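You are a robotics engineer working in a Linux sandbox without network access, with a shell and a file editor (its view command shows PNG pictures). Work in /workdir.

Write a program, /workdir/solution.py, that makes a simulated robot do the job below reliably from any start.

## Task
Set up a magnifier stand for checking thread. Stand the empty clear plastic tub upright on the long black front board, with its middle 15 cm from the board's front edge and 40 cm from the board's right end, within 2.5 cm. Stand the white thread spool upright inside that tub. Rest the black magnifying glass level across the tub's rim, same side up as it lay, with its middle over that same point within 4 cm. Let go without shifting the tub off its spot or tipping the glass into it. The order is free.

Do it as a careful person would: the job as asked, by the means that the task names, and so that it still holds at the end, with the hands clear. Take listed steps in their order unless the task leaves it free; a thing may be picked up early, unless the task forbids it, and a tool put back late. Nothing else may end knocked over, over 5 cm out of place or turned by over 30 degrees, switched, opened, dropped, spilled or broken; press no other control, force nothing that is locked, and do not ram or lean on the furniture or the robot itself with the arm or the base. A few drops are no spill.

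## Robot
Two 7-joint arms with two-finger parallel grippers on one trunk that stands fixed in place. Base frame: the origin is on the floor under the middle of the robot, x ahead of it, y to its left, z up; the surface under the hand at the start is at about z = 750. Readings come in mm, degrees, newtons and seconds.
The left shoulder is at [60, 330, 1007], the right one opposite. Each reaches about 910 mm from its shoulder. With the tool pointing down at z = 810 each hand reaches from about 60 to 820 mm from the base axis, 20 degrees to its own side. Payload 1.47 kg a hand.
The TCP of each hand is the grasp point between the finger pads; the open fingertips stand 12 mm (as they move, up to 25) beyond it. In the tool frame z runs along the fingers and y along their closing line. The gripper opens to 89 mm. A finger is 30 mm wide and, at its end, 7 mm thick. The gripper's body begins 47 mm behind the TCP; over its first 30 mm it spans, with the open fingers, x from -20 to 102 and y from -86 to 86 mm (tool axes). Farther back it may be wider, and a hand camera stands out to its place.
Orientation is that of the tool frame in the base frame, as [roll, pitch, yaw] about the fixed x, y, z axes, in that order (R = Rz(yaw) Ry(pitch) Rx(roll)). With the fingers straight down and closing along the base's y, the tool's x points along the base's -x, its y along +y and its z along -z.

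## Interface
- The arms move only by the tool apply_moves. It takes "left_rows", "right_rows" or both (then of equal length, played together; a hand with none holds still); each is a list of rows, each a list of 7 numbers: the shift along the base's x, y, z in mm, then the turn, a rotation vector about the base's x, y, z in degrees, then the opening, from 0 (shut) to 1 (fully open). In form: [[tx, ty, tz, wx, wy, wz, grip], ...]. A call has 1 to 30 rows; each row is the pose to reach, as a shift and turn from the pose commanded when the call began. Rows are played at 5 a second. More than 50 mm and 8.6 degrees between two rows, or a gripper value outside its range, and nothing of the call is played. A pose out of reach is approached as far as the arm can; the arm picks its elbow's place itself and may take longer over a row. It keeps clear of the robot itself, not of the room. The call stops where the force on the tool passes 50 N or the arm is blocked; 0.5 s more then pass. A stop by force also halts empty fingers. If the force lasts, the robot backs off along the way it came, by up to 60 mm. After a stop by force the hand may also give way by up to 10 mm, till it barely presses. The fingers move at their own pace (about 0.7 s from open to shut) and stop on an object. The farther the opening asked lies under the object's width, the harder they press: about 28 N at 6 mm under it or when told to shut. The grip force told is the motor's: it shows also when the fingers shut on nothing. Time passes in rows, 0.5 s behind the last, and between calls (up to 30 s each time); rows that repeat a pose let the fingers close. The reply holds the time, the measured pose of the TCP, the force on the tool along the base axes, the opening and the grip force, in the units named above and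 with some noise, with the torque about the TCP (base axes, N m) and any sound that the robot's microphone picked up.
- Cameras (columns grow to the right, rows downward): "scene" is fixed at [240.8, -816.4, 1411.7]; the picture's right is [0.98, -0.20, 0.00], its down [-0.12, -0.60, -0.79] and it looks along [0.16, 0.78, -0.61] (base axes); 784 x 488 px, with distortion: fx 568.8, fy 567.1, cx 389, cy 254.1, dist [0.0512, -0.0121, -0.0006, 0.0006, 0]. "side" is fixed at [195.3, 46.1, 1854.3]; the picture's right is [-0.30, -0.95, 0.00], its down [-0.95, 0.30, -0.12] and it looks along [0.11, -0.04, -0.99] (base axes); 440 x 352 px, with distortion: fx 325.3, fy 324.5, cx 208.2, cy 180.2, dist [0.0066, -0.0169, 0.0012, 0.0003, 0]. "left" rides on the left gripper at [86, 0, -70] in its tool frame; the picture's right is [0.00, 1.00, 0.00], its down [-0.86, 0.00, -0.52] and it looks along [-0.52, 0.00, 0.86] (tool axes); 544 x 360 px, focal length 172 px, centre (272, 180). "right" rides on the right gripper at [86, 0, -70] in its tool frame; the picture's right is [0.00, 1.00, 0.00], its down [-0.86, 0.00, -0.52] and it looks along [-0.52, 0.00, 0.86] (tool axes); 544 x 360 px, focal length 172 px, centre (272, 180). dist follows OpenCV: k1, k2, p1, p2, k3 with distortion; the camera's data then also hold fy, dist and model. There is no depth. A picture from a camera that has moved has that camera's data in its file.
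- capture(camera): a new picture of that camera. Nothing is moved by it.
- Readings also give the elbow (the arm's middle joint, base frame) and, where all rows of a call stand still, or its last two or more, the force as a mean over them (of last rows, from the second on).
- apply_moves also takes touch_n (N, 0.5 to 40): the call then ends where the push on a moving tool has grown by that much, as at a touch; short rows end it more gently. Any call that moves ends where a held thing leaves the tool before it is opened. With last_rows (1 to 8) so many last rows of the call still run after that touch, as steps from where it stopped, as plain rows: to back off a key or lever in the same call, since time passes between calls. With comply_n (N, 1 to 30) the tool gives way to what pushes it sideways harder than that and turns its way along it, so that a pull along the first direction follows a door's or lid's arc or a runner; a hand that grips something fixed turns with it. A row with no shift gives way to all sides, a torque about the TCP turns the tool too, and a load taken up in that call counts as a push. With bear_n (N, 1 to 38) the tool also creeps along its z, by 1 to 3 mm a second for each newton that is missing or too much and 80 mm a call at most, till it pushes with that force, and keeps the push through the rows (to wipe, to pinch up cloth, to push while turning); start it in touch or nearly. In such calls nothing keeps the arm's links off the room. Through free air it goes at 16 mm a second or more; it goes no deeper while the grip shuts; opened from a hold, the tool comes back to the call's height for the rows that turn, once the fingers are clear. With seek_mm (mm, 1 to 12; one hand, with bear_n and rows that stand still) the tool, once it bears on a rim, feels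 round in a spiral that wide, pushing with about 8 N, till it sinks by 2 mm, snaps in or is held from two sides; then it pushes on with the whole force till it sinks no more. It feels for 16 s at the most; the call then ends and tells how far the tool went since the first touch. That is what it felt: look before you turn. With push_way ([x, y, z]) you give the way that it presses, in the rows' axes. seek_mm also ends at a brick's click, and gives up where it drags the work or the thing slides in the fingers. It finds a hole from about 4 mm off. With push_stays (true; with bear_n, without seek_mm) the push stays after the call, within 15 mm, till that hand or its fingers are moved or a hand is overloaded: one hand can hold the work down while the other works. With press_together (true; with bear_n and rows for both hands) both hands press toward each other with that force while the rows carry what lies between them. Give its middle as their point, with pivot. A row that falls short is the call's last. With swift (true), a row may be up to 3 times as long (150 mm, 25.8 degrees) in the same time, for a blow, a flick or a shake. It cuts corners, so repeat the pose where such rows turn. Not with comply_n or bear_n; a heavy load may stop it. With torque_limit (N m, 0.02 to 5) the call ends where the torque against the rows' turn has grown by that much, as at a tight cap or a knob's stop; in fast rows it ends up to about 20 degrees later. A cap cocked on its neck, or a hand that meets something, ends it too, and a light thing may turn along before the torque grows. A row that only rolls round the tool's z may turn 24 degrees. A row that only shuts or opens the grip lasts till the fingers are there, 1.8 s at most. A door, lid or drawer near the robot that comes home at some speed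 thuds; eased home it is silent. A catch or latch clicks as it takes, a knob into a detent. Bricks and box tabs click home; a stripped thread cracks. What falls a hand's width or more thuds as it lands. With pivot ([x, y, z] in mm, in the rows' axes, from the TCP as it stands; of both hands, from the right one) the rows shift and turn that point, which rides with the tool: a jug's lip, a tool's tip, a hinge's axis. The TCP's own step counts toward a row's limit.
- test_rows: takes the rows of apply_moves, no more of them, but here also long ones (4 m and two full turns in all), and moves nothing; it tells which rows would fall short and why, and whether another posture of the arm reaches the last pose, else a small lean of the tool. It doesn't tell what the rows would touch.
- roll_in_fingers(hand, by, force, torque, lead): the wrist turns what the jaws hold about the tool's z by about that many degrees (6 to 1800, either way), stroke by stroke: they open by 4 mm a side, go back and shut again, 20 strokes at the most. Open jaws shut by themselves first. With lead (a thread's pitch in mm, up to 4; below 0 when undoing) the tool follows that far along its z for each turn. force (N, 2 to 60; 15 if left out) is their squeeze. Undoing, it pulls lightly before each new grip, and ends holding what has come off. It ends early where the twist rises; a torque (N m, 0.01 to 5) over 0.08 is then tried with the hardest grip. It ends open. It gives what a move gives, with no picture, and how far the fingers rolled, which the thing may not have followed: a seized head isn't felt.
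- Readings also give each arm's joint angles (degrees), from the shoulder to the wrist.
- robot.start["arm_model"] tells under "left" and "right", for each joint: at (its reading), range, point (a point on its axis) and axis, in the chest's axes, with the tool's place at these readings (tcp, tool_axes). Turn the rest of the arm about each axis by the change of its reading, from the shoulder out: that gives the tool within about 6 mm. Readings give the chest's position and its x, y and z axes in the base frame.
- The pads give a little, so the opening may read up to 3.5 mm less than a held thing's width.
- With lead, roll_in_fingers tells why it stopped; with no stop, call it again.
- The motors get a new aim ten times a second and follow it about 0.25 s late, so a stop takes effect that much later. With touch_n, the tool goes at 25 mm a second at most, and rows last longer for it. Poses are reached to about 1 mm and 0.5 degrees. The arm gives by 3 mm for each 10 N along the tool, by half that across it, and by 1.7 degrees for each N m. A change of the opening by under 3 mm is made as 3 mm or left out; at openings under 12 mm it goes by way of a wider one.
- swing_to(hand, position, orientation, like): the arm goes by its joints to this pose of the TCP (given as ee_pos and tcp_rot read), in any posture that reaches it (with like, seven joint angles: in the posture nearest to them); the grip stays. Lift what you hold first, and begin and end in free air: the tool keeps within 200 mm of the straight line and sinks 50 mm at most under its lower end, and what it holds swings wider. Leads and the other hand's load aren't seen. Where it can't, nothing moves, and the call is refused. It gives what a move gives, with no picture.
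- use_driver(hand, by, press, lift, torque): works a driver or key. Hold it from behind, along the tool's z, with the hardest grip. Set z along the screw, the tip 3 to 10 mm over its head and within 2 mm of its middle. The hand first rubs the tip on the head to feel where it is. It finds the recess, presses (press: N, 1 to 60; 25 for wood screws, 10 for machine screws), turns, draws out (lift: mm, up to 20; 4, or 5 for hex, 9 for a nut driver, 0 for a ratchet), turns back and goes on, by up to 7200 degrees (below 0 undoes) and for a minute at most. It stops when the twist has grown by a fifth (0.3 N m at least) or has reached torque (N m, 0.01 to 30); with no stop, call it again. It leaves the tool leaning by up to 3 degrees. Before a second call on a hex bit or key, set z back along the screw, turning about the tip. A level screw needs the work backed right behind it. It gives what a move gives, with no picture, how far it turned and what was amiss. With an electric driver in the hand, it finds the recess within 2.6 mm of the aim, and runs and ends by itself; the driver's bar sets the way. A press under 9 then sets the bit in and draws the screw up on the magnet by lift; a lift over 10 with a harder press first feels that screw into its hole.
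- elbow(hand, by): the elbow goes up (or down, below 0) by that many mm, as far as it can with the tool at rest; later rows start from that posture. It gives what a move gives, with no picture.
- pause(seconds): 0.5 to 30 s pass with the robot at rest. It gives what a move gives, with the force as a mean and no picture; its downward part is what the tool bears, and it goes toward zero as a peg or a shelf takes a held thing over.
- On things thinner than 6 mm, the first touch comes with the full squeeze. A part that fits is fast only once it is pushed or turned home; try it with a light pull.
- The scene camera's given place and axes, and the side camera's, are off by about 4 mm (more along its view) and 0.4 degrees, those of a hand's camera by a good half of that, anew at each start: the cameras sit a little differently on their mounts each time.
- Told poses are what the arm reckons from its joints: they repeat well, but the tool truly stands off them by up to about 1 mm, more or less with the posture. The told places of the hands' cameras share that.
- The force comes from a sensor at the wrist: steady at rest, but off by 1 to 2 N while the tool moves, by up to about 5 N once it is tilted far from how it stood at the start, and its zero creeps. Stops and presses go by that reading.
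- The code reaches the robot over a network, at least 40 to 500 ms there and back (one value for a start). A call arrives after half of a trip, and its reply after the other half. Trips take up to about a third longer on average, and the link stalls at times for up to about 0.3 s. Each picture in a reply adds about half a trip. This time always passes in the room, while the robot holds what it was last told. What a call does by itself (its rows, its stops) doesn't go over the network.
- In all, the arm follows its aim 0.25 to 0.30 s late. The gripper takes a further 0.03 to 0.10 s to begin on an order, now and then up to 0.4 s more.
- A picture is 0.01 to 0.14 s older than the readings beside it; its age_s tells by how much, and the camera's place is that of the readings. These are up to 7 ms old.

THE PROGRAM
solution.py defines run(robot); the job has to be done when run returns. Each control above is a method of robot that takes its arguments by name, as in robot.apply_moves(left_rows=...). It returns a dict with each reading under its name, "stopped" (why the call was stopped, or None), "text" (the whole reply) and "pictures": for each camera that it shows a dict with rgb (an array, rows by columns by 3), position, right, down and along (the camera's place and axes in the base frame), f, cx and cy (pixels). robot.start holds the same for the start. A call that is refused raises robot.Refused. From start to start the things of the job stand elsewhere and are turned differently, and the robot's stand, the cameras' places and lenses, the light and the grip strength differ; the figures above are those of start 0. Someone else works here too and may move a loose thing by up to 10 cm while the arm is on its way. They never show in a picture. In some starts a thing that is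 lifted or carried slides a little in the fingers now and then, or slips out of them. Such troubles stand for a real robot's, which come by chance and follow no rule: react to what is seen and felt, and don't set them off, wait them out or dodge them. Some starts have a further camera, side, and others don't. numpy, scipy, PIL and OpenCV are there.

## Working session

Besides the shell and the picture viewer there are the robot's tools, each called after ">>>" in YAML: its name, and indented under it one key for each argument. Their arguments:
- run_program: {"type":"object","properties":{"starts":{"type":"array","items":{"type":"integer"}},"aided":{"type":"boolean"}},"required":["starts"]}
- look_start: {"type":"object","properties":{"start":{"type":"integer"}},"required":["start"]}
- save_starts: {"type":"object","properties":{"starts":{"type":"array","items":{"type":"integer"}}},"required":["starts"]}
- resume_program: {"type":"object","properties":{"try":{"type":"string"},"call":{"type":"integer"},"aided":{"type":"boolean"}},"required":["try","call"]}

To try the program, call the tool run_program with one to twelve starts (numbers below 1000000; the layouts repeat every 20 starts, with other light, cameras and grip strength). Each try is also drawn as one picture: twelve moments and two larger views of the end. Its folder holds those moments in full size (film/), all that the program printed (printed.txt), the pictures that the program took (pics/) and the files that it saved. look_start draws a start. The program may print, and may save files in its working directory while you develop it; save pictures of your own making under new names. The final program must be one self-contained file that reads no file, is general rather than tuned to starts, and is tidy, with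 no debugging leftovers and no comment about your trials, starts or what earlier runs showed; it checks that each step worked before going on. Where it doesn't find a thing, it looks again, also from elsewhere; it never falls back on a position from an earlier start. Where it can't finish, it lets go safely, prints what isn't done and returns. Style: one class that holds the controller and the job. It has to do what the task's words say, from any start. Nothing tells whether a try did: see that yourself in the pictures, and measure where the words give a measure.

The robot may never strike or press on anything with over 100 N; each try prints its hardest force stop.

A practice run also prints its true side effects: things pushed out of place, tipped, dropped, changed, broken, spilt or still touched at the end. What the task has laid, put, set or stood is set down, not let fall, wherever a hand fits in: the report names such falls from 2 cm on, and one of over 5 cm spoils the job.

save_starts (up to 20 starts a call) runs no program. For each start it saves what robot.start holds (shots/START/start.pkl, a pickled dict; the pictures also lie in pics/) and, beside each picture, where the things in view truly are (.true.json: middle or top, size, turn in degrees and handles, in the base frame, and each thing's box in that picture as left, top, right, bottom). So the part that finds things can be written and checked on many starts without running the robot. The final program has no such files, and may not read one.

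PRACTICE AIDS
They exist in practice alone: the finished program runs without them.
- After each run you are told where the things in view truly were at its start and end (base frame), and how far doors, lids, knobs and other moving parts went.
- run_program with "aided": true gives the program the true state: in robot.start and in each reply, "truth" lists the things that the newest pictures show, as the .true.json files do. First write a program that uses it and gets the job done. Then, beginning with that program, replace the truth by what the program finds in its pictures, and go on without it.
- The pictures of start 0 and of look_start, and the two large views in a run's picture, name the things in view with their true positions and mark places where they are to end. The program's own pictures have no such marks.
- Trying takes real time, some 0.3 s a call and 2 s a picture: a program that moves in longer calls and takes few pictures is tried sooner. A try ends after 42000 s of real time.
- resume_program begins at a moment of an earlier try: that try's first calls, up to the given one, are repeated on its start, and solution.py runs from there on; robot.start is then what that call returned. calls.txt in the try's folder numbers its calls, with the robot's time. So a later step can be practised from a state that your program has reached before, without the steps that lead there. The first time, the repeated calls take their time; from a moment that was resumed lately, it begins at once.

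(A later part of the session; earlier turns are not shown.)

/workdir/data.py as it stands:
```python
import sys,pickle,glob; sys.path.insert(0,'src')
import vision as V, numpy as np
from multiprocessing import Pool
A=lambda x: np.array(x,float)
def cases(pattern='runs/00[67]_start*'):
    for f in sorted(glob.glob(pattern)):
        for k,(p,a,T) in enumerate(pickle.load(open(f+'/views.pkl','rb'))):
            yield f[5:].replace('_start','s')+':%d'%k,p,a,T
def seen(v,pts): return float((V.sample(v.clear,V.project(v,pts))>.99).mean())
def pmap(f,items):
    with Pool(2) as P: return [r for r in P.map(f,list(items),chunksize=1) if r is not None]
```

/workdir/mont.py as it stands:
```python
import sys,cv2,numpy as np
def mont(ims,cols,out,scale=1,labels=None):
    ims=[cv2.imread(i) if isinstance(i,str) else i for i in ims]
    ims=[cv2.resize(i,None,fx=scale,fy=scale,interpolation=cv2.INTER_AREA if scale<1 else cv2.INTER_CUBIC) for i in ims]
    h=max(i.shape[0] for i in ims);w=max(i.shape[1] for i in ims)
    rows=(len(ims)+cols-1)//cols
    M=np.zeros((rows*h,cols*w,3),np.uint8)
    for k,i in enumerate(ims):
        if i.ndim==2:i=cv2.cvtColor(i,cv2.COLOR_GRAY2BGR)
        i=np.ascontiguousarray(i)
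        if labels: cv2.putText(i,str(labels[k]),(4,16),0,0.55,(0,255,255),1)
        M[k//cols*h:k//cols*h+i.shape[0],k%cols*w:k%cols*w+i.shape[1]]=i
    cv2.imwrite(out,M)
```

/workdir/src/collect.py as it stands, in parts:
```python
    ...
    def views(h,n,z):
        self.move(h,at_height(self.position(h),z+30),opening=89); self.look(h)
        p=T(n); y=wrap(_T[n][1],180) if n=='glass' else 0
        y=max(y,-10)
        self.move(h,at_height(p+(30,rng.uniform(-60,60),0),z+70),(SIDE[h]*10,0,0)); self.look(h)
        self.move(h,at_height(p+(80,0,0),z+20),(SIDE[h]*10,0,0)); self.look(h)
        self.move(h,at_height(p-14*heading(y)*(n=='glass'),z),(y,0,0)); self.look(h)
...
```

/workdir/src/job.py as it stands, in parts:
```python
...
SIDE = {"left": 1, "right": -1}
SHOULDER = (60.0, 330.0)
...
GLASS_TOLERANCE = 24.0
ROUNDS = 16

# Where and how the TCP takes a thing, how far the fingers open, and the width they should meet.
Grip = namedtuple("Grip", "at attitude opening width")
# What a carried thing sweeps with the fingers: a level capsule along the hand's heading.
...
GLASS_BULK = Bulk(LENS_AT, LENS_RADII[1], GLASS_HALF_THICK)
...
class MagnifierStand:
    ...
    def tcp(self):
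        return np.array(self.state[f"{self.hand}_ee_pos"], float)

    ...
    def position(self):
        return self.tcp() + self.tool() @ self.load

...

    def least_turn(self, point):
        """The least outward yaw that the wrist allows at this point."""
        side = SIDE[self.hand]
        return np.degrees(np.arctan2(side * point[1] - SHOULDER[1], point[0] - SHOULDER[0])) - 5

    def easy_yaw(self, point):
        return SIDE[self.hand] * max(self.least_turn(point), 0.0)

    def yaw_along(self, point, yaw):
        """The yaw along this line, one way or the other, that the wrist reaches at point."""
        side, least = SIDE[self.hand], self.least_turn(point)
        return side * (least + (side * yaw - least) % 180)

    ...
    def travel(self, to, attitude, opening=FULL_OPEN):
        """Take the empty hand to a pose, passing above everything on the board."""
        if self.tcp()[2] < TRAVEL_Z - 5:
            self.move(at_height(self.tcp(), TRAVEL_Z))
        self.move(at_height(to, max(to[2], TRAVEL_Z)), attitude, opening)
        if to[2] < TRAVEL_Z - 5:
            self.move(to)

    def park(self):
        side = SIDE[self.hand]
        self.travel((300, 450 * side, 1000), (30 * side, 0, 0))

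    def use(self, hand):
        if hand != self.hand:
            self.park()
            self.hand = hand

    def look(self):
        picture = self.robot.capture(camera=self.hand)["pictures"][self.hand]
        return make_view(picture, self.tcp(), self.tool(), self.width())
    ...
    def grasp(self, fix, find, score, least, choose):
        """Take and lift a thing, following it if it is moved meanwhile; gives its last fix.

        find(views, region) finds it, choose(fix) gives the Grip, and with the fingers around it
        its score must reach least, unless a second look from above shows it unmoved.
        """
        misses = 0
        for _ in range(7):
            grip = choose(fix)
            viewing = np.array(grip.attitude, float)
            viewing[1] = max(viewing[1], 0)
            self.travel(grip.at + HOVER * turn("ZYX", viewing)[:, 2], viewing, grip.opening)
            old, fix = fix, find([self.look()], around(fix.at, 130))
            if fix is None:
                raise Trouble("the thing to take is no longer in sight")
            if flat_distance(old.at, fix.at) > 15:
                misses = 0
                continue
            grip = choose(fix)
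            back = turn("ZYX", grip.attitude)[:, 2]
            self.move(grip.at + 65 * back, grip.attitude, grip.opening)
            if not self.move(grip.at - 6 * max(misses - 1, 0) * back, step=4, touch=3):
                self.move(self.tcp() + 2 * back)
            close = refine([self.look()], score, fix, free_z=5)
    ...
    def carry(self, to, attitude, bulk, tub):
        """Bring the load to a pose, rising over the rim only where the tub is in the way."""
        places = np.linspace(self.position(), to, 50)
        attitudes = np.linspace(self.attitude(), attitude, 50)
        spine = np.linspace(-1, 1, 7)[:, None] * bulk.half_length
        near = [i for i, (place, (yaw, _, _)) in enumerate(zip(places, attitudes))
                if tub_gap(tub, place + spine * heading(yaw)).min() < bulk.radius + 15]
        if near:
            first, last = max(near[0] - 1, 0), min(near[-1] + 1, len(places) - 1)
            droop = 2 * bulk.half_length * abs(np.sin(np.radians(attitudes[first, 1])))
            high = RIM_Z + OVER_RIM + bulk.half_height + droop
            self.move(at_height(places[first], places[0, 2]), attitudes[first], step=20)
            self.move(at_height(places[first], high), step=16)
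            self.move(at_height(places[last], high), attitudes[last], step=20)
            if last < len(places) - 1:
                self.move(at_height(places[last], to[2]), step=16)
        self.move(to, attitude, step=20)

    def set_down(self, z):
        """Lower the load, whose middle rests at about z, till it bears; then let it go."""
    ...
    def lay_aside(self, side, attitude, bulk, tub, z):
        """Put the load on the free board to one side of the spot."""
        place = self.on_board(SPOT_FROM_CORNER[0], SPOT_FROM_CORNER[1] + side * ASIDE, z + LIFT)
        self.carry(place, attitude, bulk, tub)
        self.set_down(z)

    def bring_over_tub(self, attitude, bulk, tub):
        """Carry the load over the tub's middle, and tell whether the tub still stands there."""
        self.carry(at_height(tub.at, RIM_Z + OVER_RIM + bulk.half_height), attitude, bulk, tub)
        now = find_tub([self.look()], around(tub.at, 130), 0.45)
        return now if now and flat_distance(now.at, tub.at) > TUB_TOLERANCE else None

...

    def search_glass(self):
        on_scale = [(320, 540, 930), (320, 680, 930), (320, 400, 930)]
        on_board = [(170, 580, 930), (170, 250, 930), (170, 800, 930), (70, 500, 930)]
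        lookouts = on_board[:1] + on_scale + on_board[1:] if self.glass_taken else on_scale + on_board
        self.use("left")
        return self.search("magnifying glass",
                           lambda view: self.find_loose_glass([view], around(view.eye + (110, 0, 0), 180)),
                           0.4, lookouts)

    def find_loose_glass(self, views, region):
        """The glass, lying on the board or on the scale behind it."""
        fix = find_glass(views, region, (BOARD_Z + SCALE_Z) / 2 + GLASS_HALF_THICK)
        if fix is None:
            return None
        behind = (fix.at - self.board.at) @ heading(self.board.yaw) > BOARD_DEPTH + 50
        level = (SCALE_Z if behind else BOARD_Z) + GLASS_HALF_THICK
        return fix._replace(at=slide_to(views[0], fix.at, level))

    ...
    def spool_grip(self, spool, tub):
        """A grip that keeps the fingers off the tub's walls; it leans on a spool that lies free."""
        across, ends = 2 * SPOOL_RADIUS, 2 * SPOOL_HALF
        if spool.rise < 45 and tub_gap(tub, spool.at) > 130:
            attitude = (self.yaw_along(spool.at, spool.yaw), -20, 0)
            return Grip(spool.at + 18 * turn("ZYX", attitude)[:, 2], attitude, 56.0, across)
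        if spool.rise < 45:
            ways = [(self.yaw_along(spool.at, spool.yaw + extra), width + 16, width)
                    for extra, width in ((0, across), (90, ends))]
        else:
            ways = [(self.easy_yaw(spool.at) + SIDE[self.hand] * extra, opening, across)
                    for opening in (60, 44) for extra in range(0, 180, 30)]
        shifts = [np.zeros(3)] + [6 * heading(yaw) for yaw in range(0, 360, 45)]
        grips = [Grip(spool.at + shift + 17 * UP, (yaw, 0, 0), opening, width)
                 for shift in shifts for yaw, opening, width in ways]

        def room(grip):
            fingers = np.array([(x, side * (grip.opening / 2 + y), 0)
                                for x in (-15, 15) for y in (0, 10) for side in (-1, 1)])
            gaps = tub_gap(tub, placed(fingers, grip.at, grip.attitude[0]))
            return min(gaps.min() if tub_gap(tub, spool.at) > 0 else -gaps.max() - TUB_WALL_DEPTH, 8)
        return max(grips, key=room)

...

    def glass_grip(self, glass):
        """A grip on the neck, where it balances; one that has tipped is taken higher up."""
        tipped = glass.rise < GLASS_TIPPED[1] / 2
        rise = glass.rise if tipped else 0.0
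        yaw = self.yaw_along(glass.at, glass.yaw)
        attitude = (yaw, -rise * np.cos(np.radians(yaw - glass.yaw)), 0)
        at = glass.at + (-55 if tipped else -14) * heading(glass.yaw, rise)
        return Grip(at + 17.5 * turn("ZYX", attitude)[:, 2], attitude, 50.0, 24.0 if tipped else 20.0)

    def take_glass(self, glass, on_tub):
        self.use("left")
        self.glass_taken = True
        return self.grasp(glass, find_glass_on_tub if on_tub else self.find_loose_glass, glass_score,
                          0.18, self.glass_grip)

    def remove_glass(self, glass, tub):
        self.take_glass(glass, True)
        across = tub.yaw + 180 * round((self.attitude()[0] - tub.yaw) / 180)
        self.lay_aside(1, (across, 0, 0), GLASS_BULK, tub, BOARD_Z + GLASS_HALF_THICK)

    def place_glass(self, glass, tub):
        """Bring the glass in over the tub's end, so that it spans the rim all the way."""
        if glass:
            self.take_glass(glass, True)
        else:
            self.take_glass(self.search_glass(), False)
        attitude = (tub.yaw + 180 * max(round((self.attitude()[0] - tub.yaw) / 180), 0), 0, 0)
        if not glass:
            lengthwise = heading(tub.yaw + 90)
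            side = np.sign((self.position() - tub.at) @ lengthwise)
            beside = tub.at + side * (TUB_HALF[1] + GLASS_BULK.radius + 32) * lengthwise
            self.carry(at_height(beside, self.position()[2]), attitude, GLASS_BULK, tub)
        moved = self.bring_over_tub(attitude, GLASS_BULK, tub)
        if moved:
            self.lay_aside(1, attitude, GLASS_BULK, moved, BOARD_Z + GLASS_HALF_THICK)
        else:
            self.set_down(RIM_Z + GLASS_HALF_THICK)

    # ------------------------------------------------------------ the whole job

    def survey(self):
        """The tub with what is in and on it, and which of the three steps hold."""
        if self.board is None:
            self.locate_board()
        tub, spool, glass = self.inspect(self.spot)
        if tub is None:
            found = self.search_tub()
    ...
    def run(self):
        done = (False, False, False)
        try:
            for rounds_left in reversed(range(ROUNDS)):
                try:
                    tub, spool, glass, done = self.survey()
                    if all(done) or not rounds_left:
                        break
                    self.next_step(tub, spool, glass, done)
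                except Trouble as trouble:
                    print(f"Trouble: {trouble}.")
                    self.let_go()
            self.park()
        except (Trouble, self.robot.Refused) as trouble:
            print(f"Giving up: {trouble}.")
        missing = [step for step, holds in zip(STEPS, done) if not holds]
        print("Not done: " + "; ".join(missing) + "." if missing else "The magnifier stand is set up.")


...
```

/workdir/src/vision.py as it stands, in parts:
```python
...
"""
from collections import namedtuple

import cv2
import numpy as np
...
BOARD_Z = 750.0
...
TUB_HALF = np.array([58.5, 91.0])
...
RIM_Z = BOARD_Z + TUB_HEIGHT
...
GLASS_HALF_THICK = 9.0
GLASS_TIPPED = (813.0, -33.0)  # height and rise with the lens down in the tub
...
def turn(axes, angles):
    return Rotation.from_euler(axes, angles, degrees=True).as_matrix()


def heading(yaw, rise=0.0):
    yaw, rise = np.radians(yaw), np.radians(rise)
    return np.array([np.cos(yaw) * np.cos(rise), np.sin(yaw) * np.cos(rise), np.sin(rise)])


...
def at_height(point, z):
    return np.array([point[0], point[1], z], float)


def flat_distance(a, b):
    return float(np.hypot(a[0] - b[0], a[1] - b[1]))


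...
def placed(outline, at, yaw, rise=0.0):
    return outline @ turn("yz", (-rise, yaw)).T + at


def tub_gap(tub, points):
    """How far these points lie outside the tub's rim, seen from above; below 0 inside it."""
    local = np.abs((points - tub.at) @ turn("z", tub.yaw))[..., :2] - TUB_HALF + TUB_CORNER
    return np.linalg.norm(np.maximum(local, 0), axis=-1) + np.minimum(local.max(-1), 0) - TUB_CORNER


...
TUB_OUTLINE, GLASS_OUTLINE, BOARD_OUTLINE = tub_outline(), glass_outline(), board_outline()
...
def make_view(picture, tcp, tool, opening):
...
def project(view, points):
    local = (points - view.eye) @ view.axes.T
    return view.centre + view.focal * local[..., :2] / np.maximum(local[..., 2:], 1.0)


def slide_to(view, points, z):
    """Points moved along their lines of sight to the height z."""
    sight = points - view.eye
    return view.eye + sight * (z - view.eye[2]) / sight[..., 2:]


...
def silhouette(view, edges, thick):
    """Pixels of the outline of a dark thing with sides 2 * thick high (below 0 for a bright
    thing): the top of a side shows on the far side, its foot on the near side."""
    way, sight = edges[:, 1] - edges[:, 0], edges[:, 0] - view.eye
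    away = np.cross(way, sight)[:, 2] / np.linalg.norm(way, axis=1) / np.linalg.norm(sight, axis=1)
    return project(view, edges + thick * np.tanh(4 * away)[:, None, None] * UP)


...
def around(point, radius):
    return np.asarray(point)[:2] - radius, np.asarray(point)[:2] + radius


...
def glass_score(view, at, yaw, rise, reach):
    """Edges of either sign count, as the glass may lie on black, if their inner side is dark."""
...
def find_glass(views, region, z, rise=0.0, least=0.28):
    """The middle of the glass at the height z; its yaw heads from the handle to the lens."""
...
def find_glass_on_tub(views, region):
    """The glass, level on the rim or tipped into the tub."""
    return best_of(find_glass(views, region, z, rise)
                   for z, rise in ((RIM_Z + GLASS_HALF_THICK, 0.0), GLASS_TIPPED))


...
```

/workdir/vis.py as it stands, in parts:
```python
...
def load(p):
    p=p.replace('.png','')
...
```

```bash
cd /workdir; cat > kin.py <<'EOF'
import pickle,sys; sys.path.insert(0,'src')
from vision import *
TOOL_DOWN=np.diag([-1.,1,-1])
d=pickle.load(open('shots/2/start.pkl','rb'))
def fk(h,q):
    m=d['arm_model'][h]; R=np.eye(3); t=np.zeros(3); pts=[]
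    for a0,a,p,ax in zip(m['at'],q,np.array(m['point']),np.array(m['axis'])):
        pts.append(R@p+t+(0,0,1007))
        r=Rotation.from_rotvec(ax*(a-a0),degrees=True).as_matrix(); t=t+R@(p-r@p); R=R@r
    return R@m['tcp']+t+(0,0,1007),R@np.array(m['tool_axes']).T,pts
def ik(h,p,att,j3,q0=None):
    R=turn('ZYX',att)@TOOL_DOWN
    q0=np.array(q0 if q0 is not None else [40,20,j3,100,10,60,-140+att[0]*(1 if h=='left' else -1)],float)
    def f(q):
        t,r,_=fk(h,q); return np.r_[t-p,300*Rotation.from_matrix(r@R.T).as_rotvec(),q[2]-j3]
    s=optimize.least_squares(f,q0); return s.x,np.abs(s.fun).max()
if __name__=='__main__':
    print(d['arm_model']['right']['range'],d['right_joint angles'],fk('right',d['right_joint angles'])[0],d['right_ee_pos'])
    print(fk('left',[41,47,-28,83,24,56,-172])[:2])
    for p,att in [((706,50,895),(0,0,0)),((706,50,789),(0,0,0)),((706,150,789),(0,0,0)),((606,150,789),(0,0,0)),((606,230,789),(0,0,0)),((750,10,850),(0,0,0)),((750,10,850),(0,-15,0)),((790,0,850),(0,-15,0)),((400,-90,860),(0,0,0)),((340,170,790),(0,0,0)),((300,450,1000),(30,0,0))]:
        print(p,att)
        for j3 in (20,0,-20,-40,-60):
            q,e=ik('left',np.array(p),att,j3); print('    ',q.round().astype(int).tolist(),'err %.1f'%e,'elbow',fk('left',q)[2][3].round())
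EOF
python kin.py
```

```text
[[-175.0, 175.0], [-116.0, 118.0], [-175.0, 175.0], [-3.0, 181.0], [-175.0, 175.0], [-95.0, 178.0], [-175.0, 175.0]] [78.6, -35.7, -46.6, 125.4, -25.4, 81.6, -138.0] [ 408.64383294 -217.33397261 1039.51707437] [408.7, -217.9, 1038.9]
(array([655.15802568, 108.95919157, 793.65735178]), array([[-0.99987181, -0.01586199,  0.00223887],
       [-0.01584823,  0.99985597,  0.00608652],
       [-0.002335  ,  0.00605038, -0.9999791 ]]))
(706, 50, 895) (0, 0, 0)
     [16, 60, 20, 39, -17, 83, -151] err 0.0 elbow [ 322.  234. 1110.]
     [23, 59, 0, 39, 0, 82, -157] err 0.0 elbow [ 315.  219. 1113.]
     [31, 60, -20, 39, 17, 83, -162] err 0.0 elbow [ 309.  204. 1110.]
     [36, 64, -40, 37, 35, 86, -167] err 0.0 elbow [ 306.  191. 1101.]
     [40, 69, -60, 36, 54, 91, -170] err 0.0 elbow [ 305.  182. 1089.]
(706, 50, 789) (0, 0, 0)
     [14, 63, 20, 51, -19, 68, -149] err 0.0 elbow [ 331.  243. 1095.]
     [23, 62, 0, 52, 0, 67, -157] err 0.0 elbow [ 319.  218. 1100.]
     [33, 63, -20, 51, 19, 68, -164] err 0.0 elbow [ 308.  191. 1095.]
     [41, 68, -40, 50, 39, 73, -170] err 0.0 elbow [ 299.  169. 1080.]
     [46, 75, -60, 48, 58, 79, -175] err 0.0 elbow [ 293.  153. 1059.]
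(706, 150, 789) (0, 0, 0)
     [3, 53, 20, 69, -18, 60, -155] err 0.0 elbow [ 323.  298. 1142.]
     [16, 51, 0, 70, 0, 59, -164] err 0.0 elbow [ 312.  260. 1148.]
     [28, 53, -20, 69, 18, 60, -173] err 0.0 elbow [ 302.  221. 1142.]
     [39, 59, -40, 68, 37, 65, -182] err 0.0 elbow [ 292.  184. 1123.]
     [47, 68, -60, 67, 57, 74, -188] err 0.0 elbow [ 284.  153. 1091.]
(606, 150, 789) (0, 0, 0)
     [1, 35, 20, 102, -16, 46, -152] err 0.0 elbow [ 267.  310. 1220.]
     [18, 33, 0, 102, 0, 45, -162] err 0.0 elbow [ 253.  266. 1225.]
     [36, 35, -20, 102, 16, 46, -172] err 0.0 elbow [ 238.  223. 1220.]
     [52, 41, -40, 101, 33, 51, -182] err 0.0 elbow [ 222.  175. 1203.]
     [66, 53, -60, 99, 53, 61, -193] err 0.0 elbow [ 204.  121. 1162.]
(606, 230, 789) (0, 0, 0)
     [-8, 31, 20, 107, -15, 44, -160] err 0.0 elbow [ 255.  339. 1232.]
     [10, 30, 0, 108, 0, 43, -170] err 0.0 elbow [ 247.  296. 1236.]
     [29, 31, -20, 107, 15, 44, -180] err 0.0 elbow [ 239.  253. 1232.]
     [46, 37, -40, 106, 32, 48, -190] err 0.0 elbow [ 230.  203. 1216.]
     [60, 50, -60, 104, 51, 58, -201] err 0.0 elbow [ 219.  144. 1176.]
(750, 10, 850) (0, 0, 0)
     [21, 73, 20, 23, -19, 81, -151] err 22.1 elbow [ 329.  208. 1044.]
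     [25, 73, 0, 23, 0, 81, -155] err 22.0 elbow [ 328.  206. 1044.]
     [29, 73, -20, 23, 19, 81, -159] err 22.1 elbow [ 327.  204. 1044.]
     [32, 75, -39, 22, 38, 83, -162] err 22.3 elbow [ 327.  203. 1042.]
     [34, 78, -59, 21, 58, 87, -164] err 22.6 elbow [ 327.  204. 1042.]
(750, 10, 850) (0, -15, 0)
     [18, 62, 20, 48, -28, 61, -143] err 0.0 elbow [ 322.  227. 1103.]
     [27, 60, 0, 49, -8, 58, -150] err 0.0 elbow [ 310.  205. 1108.]
     [36, 61, -20, 49, 12, 58, -158] err 0.0 elbow [ 299.  181. 1104.]
     [43, 66, -40, 47, 33, 62, -164] err 0.0 elbow [ 290.  160. 1091.]
     [48, 72, -60, 46, 54, 68, -170] err 0.0 elbow [ 284.  145. 1071.]
(790, 0, 850) (0, -15, 0)
     [22, 76, 20, 22, -27, 68, -148] err 13.5 elbow [ 327.  201. 1032.]
     [26, 75, 0, 23, -7, 67, -152] err 13.3 elbow [ 326.  200. 1033.]
     [30, 75, -20, 23, 13, 67, -156] err 13.4 elbow [ 325.  198. 1033.]
     [33, 77, -40, 22, 34, 69, -160] err 13.6 elbow [ 325.  197. 1031.]
     [35, 80, -60, 21, 54, 72, -162] err 13.9 elbow [ 326.  197. 1030.]
(400, -90, 860) (0, 0, 0)
     [33, 21, 20, 109, -9, 51, -123] err 0.0 elbow [ 179.  232. 1262.]
     [51, 20, 0, 109, 0, 51, -129] err 0.0 elbow [ 155.  213. 1264.]
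     [69, 21, -20, 109, 9, 51, -135] err 0.0 elbow [ 131.  194. 1262.]
     [87, 26, -40, 108, 20, 53, -143] err 0.0 elbow [ 103.  170. 1254.]
     [102, 35, -60, 107, 36, 59, -153] err 0.0 elbow [  63.  134. 1231.]
(340, 170, 790) (0, 0, 0)
     [11, -7, 20, 159, 5, 28, -154] err 0.0 elbow [  70.  310. 1304.]
     [30, -7, 0, 159, 0, 28, -150] err 0.0 elbow [  76.  321. 1304.]
     [49, -7, -20, 159, -5, 28, -147] err 0.0 elbow [  82.  332. 1304.]
     [68, -8, -40, 159, -11, 28, -142] err 0.0 elbow [  90.  345. 1303.]
     [86, -12, -60, 158, -21, 30, -135] err 0.0 elbow [ 103.  368. 1299.]
(300, 450, 1000) (30, 0, 0)
     [-53, -46, 20, 147, 14, 78, -192] err 0.0 elbow [ -31.  180. 1247.]
     [-27, -42, 0, 147, 0, 75, -177] err 0.0 elbow [ -82.  259. 1259.]
     [0, -46, -20, 147, -14, 78, -161] err 0.0 elbow [-115.  347. 1248.]
     [33, -61, -40, 144, -34, 90, -139] err 0.0 elbow [-120.  486. 1186.]
     [55, -79, -46, 141, -47, 107, -122] err 14.4 elbow [ -69.  583. 1098.]
```

```bash
cd /workdir; cat > t1.py <<'EOF'
from data import *
from vision import *
from mont import mont
C=list(cases('runs/008_start11'))[-2:]
vs=[make_view(p,*a) for n,p,a,T in C]; T=C[0][3]; g=A(T['glass'][0]); y=T['glass'][1]
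j=find_glass(vs,around(g,80),825,0,-1); print('joint',j,[glass_score(v,*j[:3],1.2) for v in vs])
ims=[]
for v,c in zip(vs,C):
    f=find_glass([v],around(g,80),825,0,-1); print(f)
    im=cv2.resize(np.ascontiguousarray(c[1]['rgb'][:,:,::-1]),None,fx=3,fy=3,interpolation=cv2.INTER_CUBIC)
    im=(255*(im/255.)**0.7).astype(np.uint8)
    px=silhouette(v,placed(GLASS_OUTLINE,*j[:3]),4).mean(1)
    for q in px[::1]: cv2.circle(im,tuple(np.round((q+0.5)*3-0.5).astype(int)),1,(0,255,0),-1)
    cc=np.round(project(v,g)*3).astype(int); im=cv2.copyMakeBorder(im,400,400,400,400,0)
    ims.append(im[cc[1]+400-330:cc[1]+400+250,cc[0]+400-330:cc[0]+400+330])
mont(ims,2,'v/a.png',1)
EOF
python t1.py
```

```text
joint Fix(at=array([401.23901386, -46.38436824, 825.        ]), yaw=np.float64(0.8251639934321695), rise=np.float64(-0.45354900820579425), score=0.31422256271558247) [0.24664051847864488, 0.27281959662834804]
Fix(at=array([402.11948691, -46.92339088, 825.        ]), yaw=np.float64(0.0607624956879507), rise=np.float64(1.202275006485917), score=0.3328794249892235)
Fix(at=array([403.12272315, -47.31082105, 825.        ]), yaw=np.float64(4.6953829434204195), rise=np.float64(-1.0288907377607148), score=0.32882795363664624)
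```

View /workdir/v/a.png

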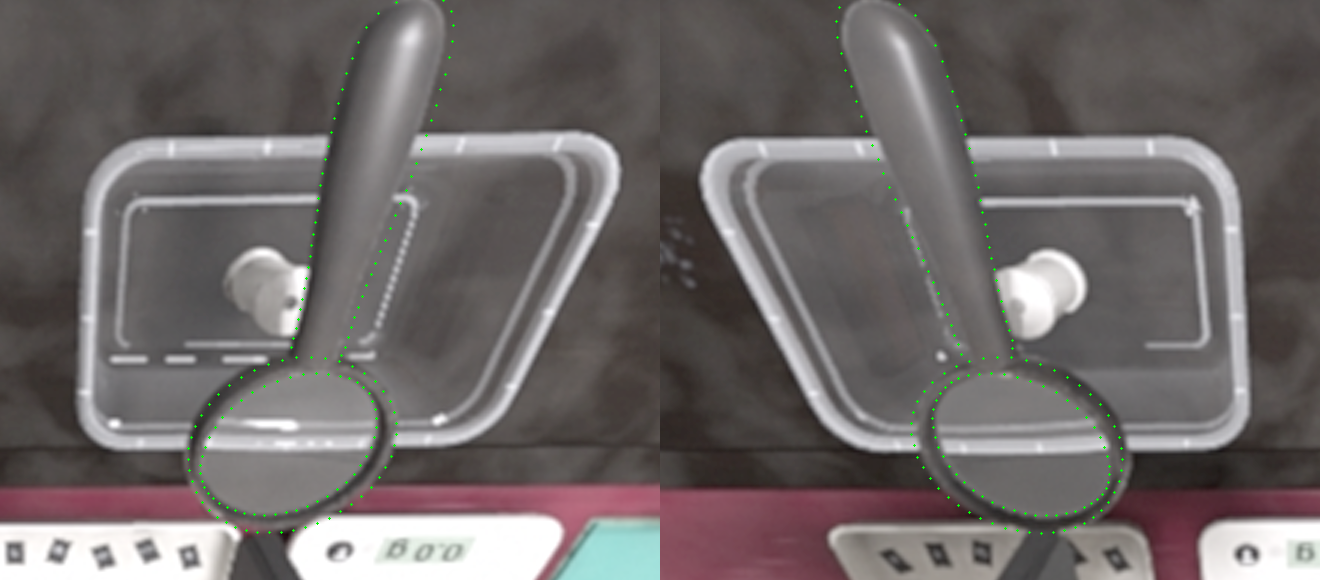

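```bash
cd /workdir; python - <<'EOF'
from kin import *
print(ik('left',np.array((360,450,1000)),(45,0,0),0))
s=open('src/job.py').read()
def rep(a,b,n=1):
    global s
    assert s.count(a)>=1,a
    s=s.replace(a,b)
rep('''ROUNDS = 16
''','''ROUNDS = 16
PARK = (360.0, 450.0, 1000.0)
PARK_JOINTS = [-22.0, -28.0, 0.0, 140.0, 0.0, 68.0, -157.0]
''')
rep('''# Where and how the TCP takes a thing, how far the fingers open, and the width they should meet.
Grip = namedtuple("Grip", "at attitude opening width")''','''# Where and how the TCP takes a thing, how far the fingers open, the width they should meet, and
# the attitude for the look from above, if that is another.
Grip = namedtuple("Grip", "at attitude opening width viewing", defaults=[None])''')
rep('''    def least_turn(self, point):
        """The least outward yaw that the wrist allows at this point."""
        side = SIDE[self.hand]
        return np.degrees(np.arctan2(side * point[1] - SHOULDER[1], point[0] - SHOULDER[0])) - 5

    def easy_yaw(self, point):
        return SIDE[self.hand] * max(self.least_turn(point), 0.0)
''','''    def bearing(self, point):
        """How far outward this point lies from the shoulder; the wrist turns little further in."""
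        return np.degrees(np.arctan2(SIDE[self.hand] * point[1] - SHOULDER[1], point[0] - SHOULDER[0]))

    def easy_yaw(self, point):
        return SIDE[self.hand] * max(self.bearing(point) + 12, 0.0)
''')
rep("side, least = SIDE[self.hand], self.least_turn(point)","side, least = SIDE[self.hand], self.bearing(point) - 3")
rep('''        side = SIDE[self.hand]
        self.travel((300, 450 * side, 1000), (30 * side, 0, 0))
''','''        """Take the hand to the side, and set the elbow, which wanders in long moves, upright."""
        side = SIDE[self.hand]
        self.travel(np.multiply(PARK, (1, side, 1)), (45 * side, 0, 0))
        self.state = self.robot.swing_to(hand=self.hand, position=self.tcp().tolist(),
                                         orientation=list(self.state[f"{self.hand}_tcp_rot"]),
                                         like=PARK_JOINTS)
''')
rep('''            viewing = np.array(grip.attitude, float)
            viewing[1] = max(viewing[1], 0)
''','''            viewing = grip.viewing or grip.attitude
''')
rep('''attitude, 56.0, across)''','''attitude, 56.0, across,
                        (attitude[0], 0, 0))''')
rep("np.radians(attitudes[first, 1])","np.radians(attitudes[first, 1] - attitude[1])")
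a=s.index("    def glass_grip("); b=s.index("    # ------------------------------------------------------------ the whole job")
s=s[:a]+'''    def glass_grip(self, glass):
        """A grip on the neck, where it balances; one that has tipped is taken higher up.

        At the end of its reach the hand leans forward.
        """
        tipped = glass.rise < GLASS_TIPPED[1] / 2
        rise = glass.rise if tipped else 0.0
        at = glass.at + (-55 if tipped else -14) * heading(glass.yaw, rise)
        lean = np.clip((flat_distance(at, SHOULDER) - 690) / 4, 0, 20)
        yaw = self.yaw_along(at, glass.yaw)
        attitude = (yaw, -rise * np.cos(np.radians(yaw - glass.yaw)) - lean * np.cos(np.radians(yaw)), 0)
        return Grip(at + 17.5 * turn("ZYX", attitude)[:, 2], attitude, 50.0, 24.0 if tipped else 20.0)

    def take_glass(self, glass, find, tub):
        """Lift the glass, and give the attitude that holds it level and across the tub."""
        self.use("left")
        self.glass_taken = True
        glass = self.grasp(glass, find, glass_score, 0.18, self.glass_grip)
        yaw, pitch, _ = self.attitude()
        if glass.rise < GLASS_TIPPED[1] / 2:
            pitch += glass.rise * np.cos(np.radians(yaw - glass.yaw))
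        return self.yaw_along(tub.at, tub.yaw) + 180 * (yaw > 110), pitch, 0

    def remove_glass(self, glass, tub):
        attitude = self.take_glass(glass, find_glass_on_tub, tub)
        self.lay_aside(1, attitude, GLASS_BULK, tub, BOARD_Z + GLASS_HALF_THICK)

    def place_glass(self, glass, tub):
        """Bring the glass in over the tub's end, so that it spans the rim all the way."""
        if glass:
            attitude = self.take_glass(glass, find_glass_on_tub, tub)
        else:
            attitude = self.take_glass(self.search_glass(tub), partial(self.find_loose_glass, tub), tub)
            lengthwise = heading(tub.yaw + 90)
            side = np.sign((self.position() - tub.at) @ lengthwise)
            beside = tub.at + side * (TUB_HALF[1] + GLASS_BULK.radius + 32) * lengthwise
            self.carry(at_height(beside, self.position()[2]), attitude, GLASS_BULK, tub)
        moved = self.bring_over_tub(attitude, GLASS_BULK, tub)
        if moved:
            self.lay_aside(1, attitude, GLASS_BULK, moved, BOARD_Z + GLASS_HALF_THICK)
        else:
            self.set_down(RIM_Z + GLASS_HALF_THICK)

'''+s[b:]
rep("def search_glass(self):","def search_glass(self, tub):")
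rep("self.find_loose_glass([view], around","self.find_loose_glass(tub, [view], around")
rep("def find_loose_glass(self, views, region):","def find_loose_glass(self, tub, views, region):")
rep('''        if fix is None:
            return None
        behind''','''        if fix is None or tub_gap(tub, slide_to(views[0], fix.at, RIM_Z)) < -25:
            return None
        behind''')
rep('''        try:
            for rounds_left''','''        try:
            self.park()
            self.hand = "right"
            self.park()
            for rounds_left''')
open('src/job.py','w').write(s)
s=open('src/vision.py').read()
rep("from collections import namedtuple\n","from collections import namedtuple\nfrom functools import partial\n")
rep("find_glass(views, region, z, rise)\n","find_glass(views, region, z, rise, 0.2)\n")
open('src/vision.py','w').write(s)
EOF
cat src/vision.py src/job.py src/debug.py > solution.py; python -c "import solution"
cat > summ.sh <<'EOF'
#!/bin/bash
# compact log: finds, touches, troubles
sed -E 's/ J \[[^]]*\]//; s/stopped in row [0-9]+ \([a-z ]*\): //' "$1/log.txt" | grep -E "${2:-FIND|CLOSE|STEP|TOUCH|held|Trouble|true}" | cut -c1-150
EOF
chmod +x summ.sh
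```

```text
(array([-2.18184362e+01, -3.01452452e+01, -1.79570985e-19,  1.39413272e+02,
       -2.73025559e-03,  7.07240062e+01, -1.56812784e+02]), np.float64(1.604178123670863e-09))
```

>>> run_program:
  starts: [2,10,13,3,8,12]
  aided: true

```text
start 2: the program ran to its end; ended at 180 s after 91 calls; force stops 0; side effects: none; picture: runs/009_start2/film.png
truly, at the start (base frame, mm): weighing tub middle [432.0, 208.0, 783.0], turned 0.0 degrees; dark front board top [425.0, 355.0, 750.0], turned -90.0 degrees; thread spool middle [544.0, -238.0, 771.0], turned 180.0 degrees; empty tub top [432.0, 208.0, 754.0], turned 0.0 degrees; magnifying glass middle [720.0, 50.0, 772.0], turned 0.0 degrees; kitchen scale tare button middle [619.0, -5.0, 764.0], slid to -0.0 (shut 0.0, open 2.0); size label middle [632.0, -215.0, 749.0], turned 0.0 degrees; size label middle [631.0, -185.0, 749.0], turned -16.0 degrees; size label middle [638.0, -245.0, 749.0], turned 20.0 degrees; size label middle [636.0, -154.0, 749.0], turned 21.0 degrees; kitchen scale middle [705.0, 50.0, 754.0], turned -90.0 degrees; size label middle [631.0, -125.0, 749.0], turned 26.0 degrees; size label middle [637.0, -95.0, 749.0], turned 19.0 degrees; size label middle [672.0, -215.0, 749.0], turned -34.0 degrees; notebook middle [685.0, 323.0, 754.0], turned -158.0 degrees; size label middle [676.0, -186.0, 749.0], turned 1.0 degrees
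truly, at the end (base frame, mm): weighing tub middle [455.0, -95.0, 783.0], turned 0.0 degrees; dark front board top [425.0, 355.0, 750.0], turned -90.0 degrees; thread spool middle [454.0, -95.0, 775.0], turned -178.0 degrees; empty tub top [455.0, -95.0, 754.0], turned 0.0 degrees; magnifying glass middle [457.0, -95.0, 825.0], turned 0.0 degrees; pen middle [687.0, 430.0, 753.0], turned 14.0 degrees; marker middle [706.0, 395.0, 759.0], turned -70.0 degrees; size label middle [638.0, -245.0, 749.0], turned 20.0 degrees; notebook middle [685.0, 323.0, 754.0], turned -158.0 degrees; size label middle [632.0, -215.0, 749.0], turned 0.0 degrees
truly, parts that move: kitchen scale tare button slides from 0 (shut) to 2 (open) mm: -0 at the start, -0 to -0 on the way, -0 at the end
place_tub place_spool place_glass [The magnifier stand is set up.]

start 10: the program ran to its end; ended at 194 s after 100 calls; force stops 0; side effects: none; picture: runs/009_start10/film.png
truly, at the start (base frame, mm): weighing tub middle [460.0, 256.0, 783.0], turned 0.0 degrees; dark front board top [425.0, 355.0, 750.0], turned -90.0 degrees; thread spool middle [494.0, -282.0, 771.0], turned -143.0 degrees; empty tub top [460.0, 256.0, 754.0], turned 0.0 degrees; magnifying glass middle [720.0, 50.0, 772.0], turned 0.0 degrees; kitchen scale tare button middle [619.0, -5.0, 764.0], slid to -0.0 (shut 0.0, open 2.0); size label middle [631.0, -185.0, 749.0], turned -16.0 degrees; size label middle [631.0, -125.0, 749.0], turned 26.0 degrees; size label middle [636.0, -154.0, 749.0], turned 21.0 degrees; size label middle [632.0, -215.0, 749.0], turned 0.0 degrees; size label middle [637.0, -95.0, 749.0], turned 19.0 degrees; size label middle [638.0, -245.0, 749.0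], turned 20.0 degrees; kitchen scale middle [705.0, 50.0, 754.0], turned -90.0 degrees; size label middle [675.0, -154.0, 749.0], turned -2.0 degrees; sorting tray middle [675.0, -170.0, 753.0], turned -90.0 degrees; size label middle [672.0, -215.0, 749.0], turned -34.0 degrees
truly, at the end (base frame, mm): weighing tub middle [452.0, -90.0, 783.0], turned 0.0 degrees; dark front board top [425.0, 355.0, 750.0], turned -90.0 degrees; thread spool middle [452.0, -91.0, 775.0], turned -46.0 degrees; empty tub top [452.0, -90.0, 754.0], turned 0.0 degrees; magnifying glass middle [452.0, -90.0, 825.0], turned 2.0 degrees; pen middle [687.0, 430.0, 753.0], turned 14.0 degrees; marker middle [706.0, 395.0, 759.0], turned -70.0 degrees; size label middle [638.0, -245.0, 749.0], turned 20.0 degrees; notebook middle [685.0, 323.0, 754.0], turned -158.0 degrees; size label middle [632.0, -215.0, 749.0], turned 0.0 degrees
truly, parts that move: kitchen scale tare button slides from 0 (shut) to 2 (open) mm: -0 at the start, -0 to -0 on the way, -0 at the end
place_tub place_spool place_glass [The magnifier stand is set up.]

start 13: the program ran to its end; ended at 187 s after 91 calls; force stops 0; side effects: none; picture: runs/009_start13/film.png
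truly, at the start (base frame, mm): weighing tub middle [422.0, 181.0, 783.0], turned 0.0 degrees; dark front board top [375.0, 355.0, 750.0], turned -90.0 degrees; thread spool middle [265.0, -89.0, 771.0], turned -90.0 degrees; empty tub top [422.0, 181.0, 754.0], turned 0.0 degrees; magnifying glass middle [670.0, 50.0, 772.0], turned 0.0 degrees; size label middle [582.0, -215.0, 749.0], turned 0.0 degrees; size label middle [581.0, -185.0, 749.0], turned -16.0 degrees; size label middle [588.0, -245.0, 749.0], turned 20.0 degrees; size label middle [586.0, -154.0, 749.0], turned 21.0 degrees; size label middle [581.0, -125.0, 749.0], turned 26.0 degrees; size label middle [622.0, -215.0, 749.0], turned -34.0 degrees; size label middle [587.0, -95.0, 749.0], turned 19.0 degrees; size label middle [627.0, -245.0, 749.0], turned -21.0 degrees; size label middle [626.0, -186.0, 749.0], turned 1.0 degrees; sorting tray middle [625.0, -170.0, 753.0], turned -90.0 degrees; size label middle [625.0, -154.0, 749.0], turned -2.0 degrees
truly, at the end (base frame, mm): weighing tub middle [397.0, -85.0, 783.0], turned 1.0 degrees; thread spool middle [394.0, -84.0, 775.0], turned -99.0 degrees; empty tub top [397.0, -85.0, 754.0], turned 1.0 degrees; magnifying glass middle [395.0, -85.0, 825.0], turned 1.0 degrees; pen middle [637.0, 430.0, 753.0], turned 14.0 degrees; marker middle [656.0, 395.0, 759.0], turned -70.0 degrees; notebook middle [635.0, 323.0, 754.0], turned -158.0 degrees; size label middle [588.0, -245.0, 749.0], turned 20.0 degrees; size label middle [582.0, -215.0, 749.0], turned 0.0 degrees; S and M label tub middle [712.0, 515.0, 790.0], turned -93.0 degrees; size label middle [627.0, -245.0, 749.0], turned -21.0 degrees; ledger middle [677.0, 334.0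, 747.0], turned -90.0 degrees; size label middle [581.0, -185.0, 749.0], turned -16.0 degrees; marker cap middle [710.0, 414.0, 759.0], turned -70.0 degrees; size label middle [622.0, -215.0, 749.0], turned -34.0 degrees; size label middle [663.0, -245.0, 749.0], turned -8.0 degrees
truly, parts that move: kitchen scale tare button slides from 0 (shut) to 2 (open) mm: -0 at the start, -0 to -0 on the way, -0 at the end
place_tub place_spool place_glass [The magnifier stand is set up.]

start 3: the program ran to its end; ended at 211 s after 91 calls; force stops 0; side effects: none; picture: runs/009_start3/film.png
truly, at the start (base frame, mm): weighing tub middle [408.0, 364.0, 783.0], turned 0.0 degrees; dark front board top [375.0, 355.0, 750.0], turned -90.0 degrees; thread spool middle [355.0, -272.0, 771.0], turned 53.0 degrees; empty tub top [408.0, 364.0, 754.0], turned 0.0 degrees; magnifying glass middle [670.0, 50.0, 772.0], turned 0.0 degrees; kitchen scale tare button middle [569.0, -5.0, 764.0], slid to -0.0 (shut 0.0, open 2.0); kitchen scale middle [655.0, 50.0, 754.0], turned -90.0 degrees; notebook middle [635.0, 323.0, 754.0], turned -158.0 degrees; tape roll middle [720.0, 95.0, 1327.0], turned -71.0 degrees; tape roll middle [720.0, 210.0, 1327.0], turned -94.0 degrees; size label middle [587.0, -95.0, 749.0], turned 19.0 degrees; plastic mailer middle [697.0, 287.0, 753.0], its own corners [[651.0, 386.0, 761.0], [634.0, 198.0, 750.0], [744.0, 188.0, 750.0], [760.0, 377.0, 750.0]], 100% lying open; size label middle [581.0, -185.0, 749.0], turned -16.0 degrees; size label middle [581.0, -124.0, 749.0], turned 26.0 degrees; size label middle [586.0, -154.0, 749.0], turned 21.0 degrees; size label middle [582.0, -215.0, 749.0], turned 0.0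 degrees
truly, at the end (base frame, mm): weighing tub middle [401.0, -91.0, 783.0], turned 0.0 degrees; dark front board top [375.0, 355.0, 750.0], turned -90.0 degrees; thread spool middle [399.0, -89.0, 775.0], turned 53.0 degrees; empty tub top [401.0, -91.0, 754.0], turned 0.0 degrees; magnifying glass middle [398.0, -88.0, 825.0], turned 1.0 degrees; pen middle [637.0, 430.0, 753.0], turned 14.0 degrees; marker middle [656.0, 395.0, 759.0], turned -70.0 degrees; notebook middle [635.0, 323.0, 754.0], turned -158.0 degrees; size label middle [588.0, -245.0, 749.0], turned 20.0 degrees; size label middle [582.0, -215.0, 749.0], turned 0.0 degrees; S and M label tub middle [711.0, 515.0, 790.0], turned -93.0 degrees; size label middle [627.0, -244.0, 749.0], turned -21.0 degrees; ledger middle [676.0, 334.0, 747.0], turned -90.0 degrees; size label middle [581.0, -185.0, 749.0], turned -16.0 degrees; marker cap middle [710.0, 414.0, 759.0], turned -70.0 degrees; size label middle [622.0, -215.0, 749.0], turned -34.0 degrees
truly, parts that move: kitchen scale tare button slides from 0 (shut) to 2 (open) mm: -0 at the start, -0 to -0 on the way, -0 at the end
place_tub place_spool place_glass [The magnifier stand is set up.]

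start 8: the program ran to its end; ended at 423 s after 188 calls; force stops 0; side effects: none; picture: runs/009_start8/film.png
truly, at the start (base frame, mm): weighing tub middle [460.0, 216.0, 783.0], turned 0.0 degrees; dark front board top [375.0, 355.0, 750.0], turned -90.0 degrees; thread spool middle [360.0, -349.0, 771.0], turned -180.0 degrees; empty tub top [460.0, 216.0, 754.0], turned 0.0 degrees; magnifying glass middle [670.0, 50.0, 772.0], turned 0.0 degrees; kitchen scale tare button middle [569.0, -5.0, 764.0], slid to -0.0 (shut 0.0, open 2.0); size label middle [581.0, -185.0, 749.0], turned -16.0 degrees; size label middle [582.0, -215.0, 749.0], turned 0.0 degrees; size label middle [586.0, -154.0, 749.0], turned 21.0 degrees; size label middle [581.0, -125.0, 749.0], turned 26.0 degrees; size label middle [588.0, -245.0, 749.0], turned 20.0 degrees; size label middle [587.0, -95.0, 749.0], turned 19.0 degrees; size label middle [622.0, -215.0, 749.0], turned -34.0 degrees; size label middle [626.0, -186.0, 749.0], turned 1.0 degrees; sorting tray middle [625.0, -170.0, 753.0], turned -90.0 degrees; size label middle [625.0, -154.0, 749.0], turned -2.0 degrees
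truly, at the end (base frame, mm): weighing tub middle [400.0, -91.0, 783.0], turned 0.0 degrees; dark front board top [375.0, 355.0, 750.0], turned -90.0 degrees; thread spool middle [399.0, -92.0, 775.0], turned -169.0 degrees; empty tub top [400.0, -91.0, 754.0], turned 0.0 degrees; magnifying glass middle [400.0, -92.0, 825.0], turned -1.0 degrees; pen middle [637.0, 430.0, 753.0], turned 14.0 degrees; marker middle [656.0, 395.0, 759.0], turned -70.0 degrees; notebook middle [635.0, 323.0, 754.0], turned -158.0 degrees; size label middle [588.0, -245.0, 749.0], turned 20.0 degrees; size label middle [582.0, -215.0, 749.0], turned 0.0 degrees; S and M label tub middle [712.0, 515.0, 790.0], turned -93.0 degrees; size label middle [627.0, -245.0, 749.0], turned -21.0 degrees; ledger middle [677.0, 334.0, 747.0], turned -90.0 degrees; size label middle [581.0, -185.0, 749.0], turned -16.0 degrees; marker cap middle [710.0, 414.0, 759.0], turned -70.0 degrees; size label middle [622.0, -215.0, 749.0], turned -34.0 degrees
truly, parts that move: kitchen scale tare button slides from 0 (shut) to 2 (open) mm: -0 at the start, -0 to -0 on the way, -0 at the end
place_tub place_spool place_glass [Trouble: the load slipped out of the fingers.] let_go place_glass [Trouble: the load slipped out of the fingers.] let_go place_glass [Trouble: the left hand fell short of its aim.] let_go place_glass [Trouble: the load slipped out of the fingers.] let_go place_glass [Trouble: the load slipped out of the fingers.] let_go place_glass [The magnifier stand is set up.]

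start 12: the program ran to its end; ended at 221 s after 95 calls; force stops 0; side effects: none; picture: runs/009_start12/film.png
truly, at the start (base frame, mm): weighing tub middle [366.0, 378.0, 783.0], turned 0.0 degrees; dark front board top [325.0, 405.0, 750.0], turned -90.0 degrees; thread spool middle [336.0, -374.0, 771.0], turned -100.0 degrees; empty tub top [366.0, 378.0, 754.0], turned 0.0 degrees; magnifying glass middle [620.0, 100.0, 772.0], turned 0.0 degrees; size label middle [532.0, -165.0, 749.0], turned 0.0 degrees; size label middle [538.0, -195.0, 749.0], turned 20.0 degrees; size label middle [531.0, -135.0, 749.0], turned -16.0 degrees; size label middle [536.0, -104.0, 749.0], turned 21.0 degrees; size label middle [572.0, -165.0, 749.0], turned -34.0 degrees; size label middle [531.0, -75.0, 749.0], turned 26.0 degrees; size label middle [577.0, -195.0, 749.0], turned -21.0 degrees; size label middle [576.0, -136.0, 749.0], turned 1.0 degrees; sorting tray middle [575.0, -120.0, 753.0], turned -90.0 degrees; kitchen scale tare button middle [519.0, 45.0, 764.0], slid to -0.0 (shut 0.0, open 2.0); size label middle [575.0, -104.0, 749.0], turned -2.0 degrees
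truly, at the end (base frame, mm): weighing tub middle [354.0, -39.0, 783.0], turned 0.0 degrees; dark front board top [325.0, 405.0, 750.0], turned -90.0 degrees; thread spool middle [353.0, -40.0, 775.0], turned -79.0 degrees; empty tub top [354.0, -39.0, 754.0], turned 0.0 degrees; magnifying glass middle [354.0, -38.0, 825.0], turned -1.0 degrees; pen middle [587.0, 480.0, 753.0], turned 14.0 degrees; marker middle [606.0, 445.0, 759.0], turned -70.0 degrees; notebook middle [585.0, 373.0, 754.0], turned -158.0 degrees; ledger middle [627.0, 384.0, 747.0], turned -90.0 degrees; marker cap middle [660.0, 464.0, 759.0], turned -70.0 degrees; S and M label tub middle [662.0, 565.0, 790.0], turned -93.0 degrees; plastic mailer middle [648.0, 337.0, 753.0], its own corners [[601.0, 436.0, 761.0], [584.0, 248.0, 750.0], [694.0, 238.0, 750.0], [710.0, 427.0, 750.0]], 100% lying open; size label middle [538.0, -195.0, 749.0], turned 20.0 degrees; size label middle [532.0, -165.0, 749.0], turned 0.0 degrees; size label middle [577.0, -195.0, 749.0], turned -21.0 degrees; size label middle [572.0, -165.0, 749.0], turned -34.0 degrees
truly, parts that move: kitchen scale tare button slides from 0 (shut) to 2 (open) mm: -0 at the start, -0 to -0 on the way, -0 at the end
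place_tub place_spool place_glass [The magnifier stand is set up.]
```

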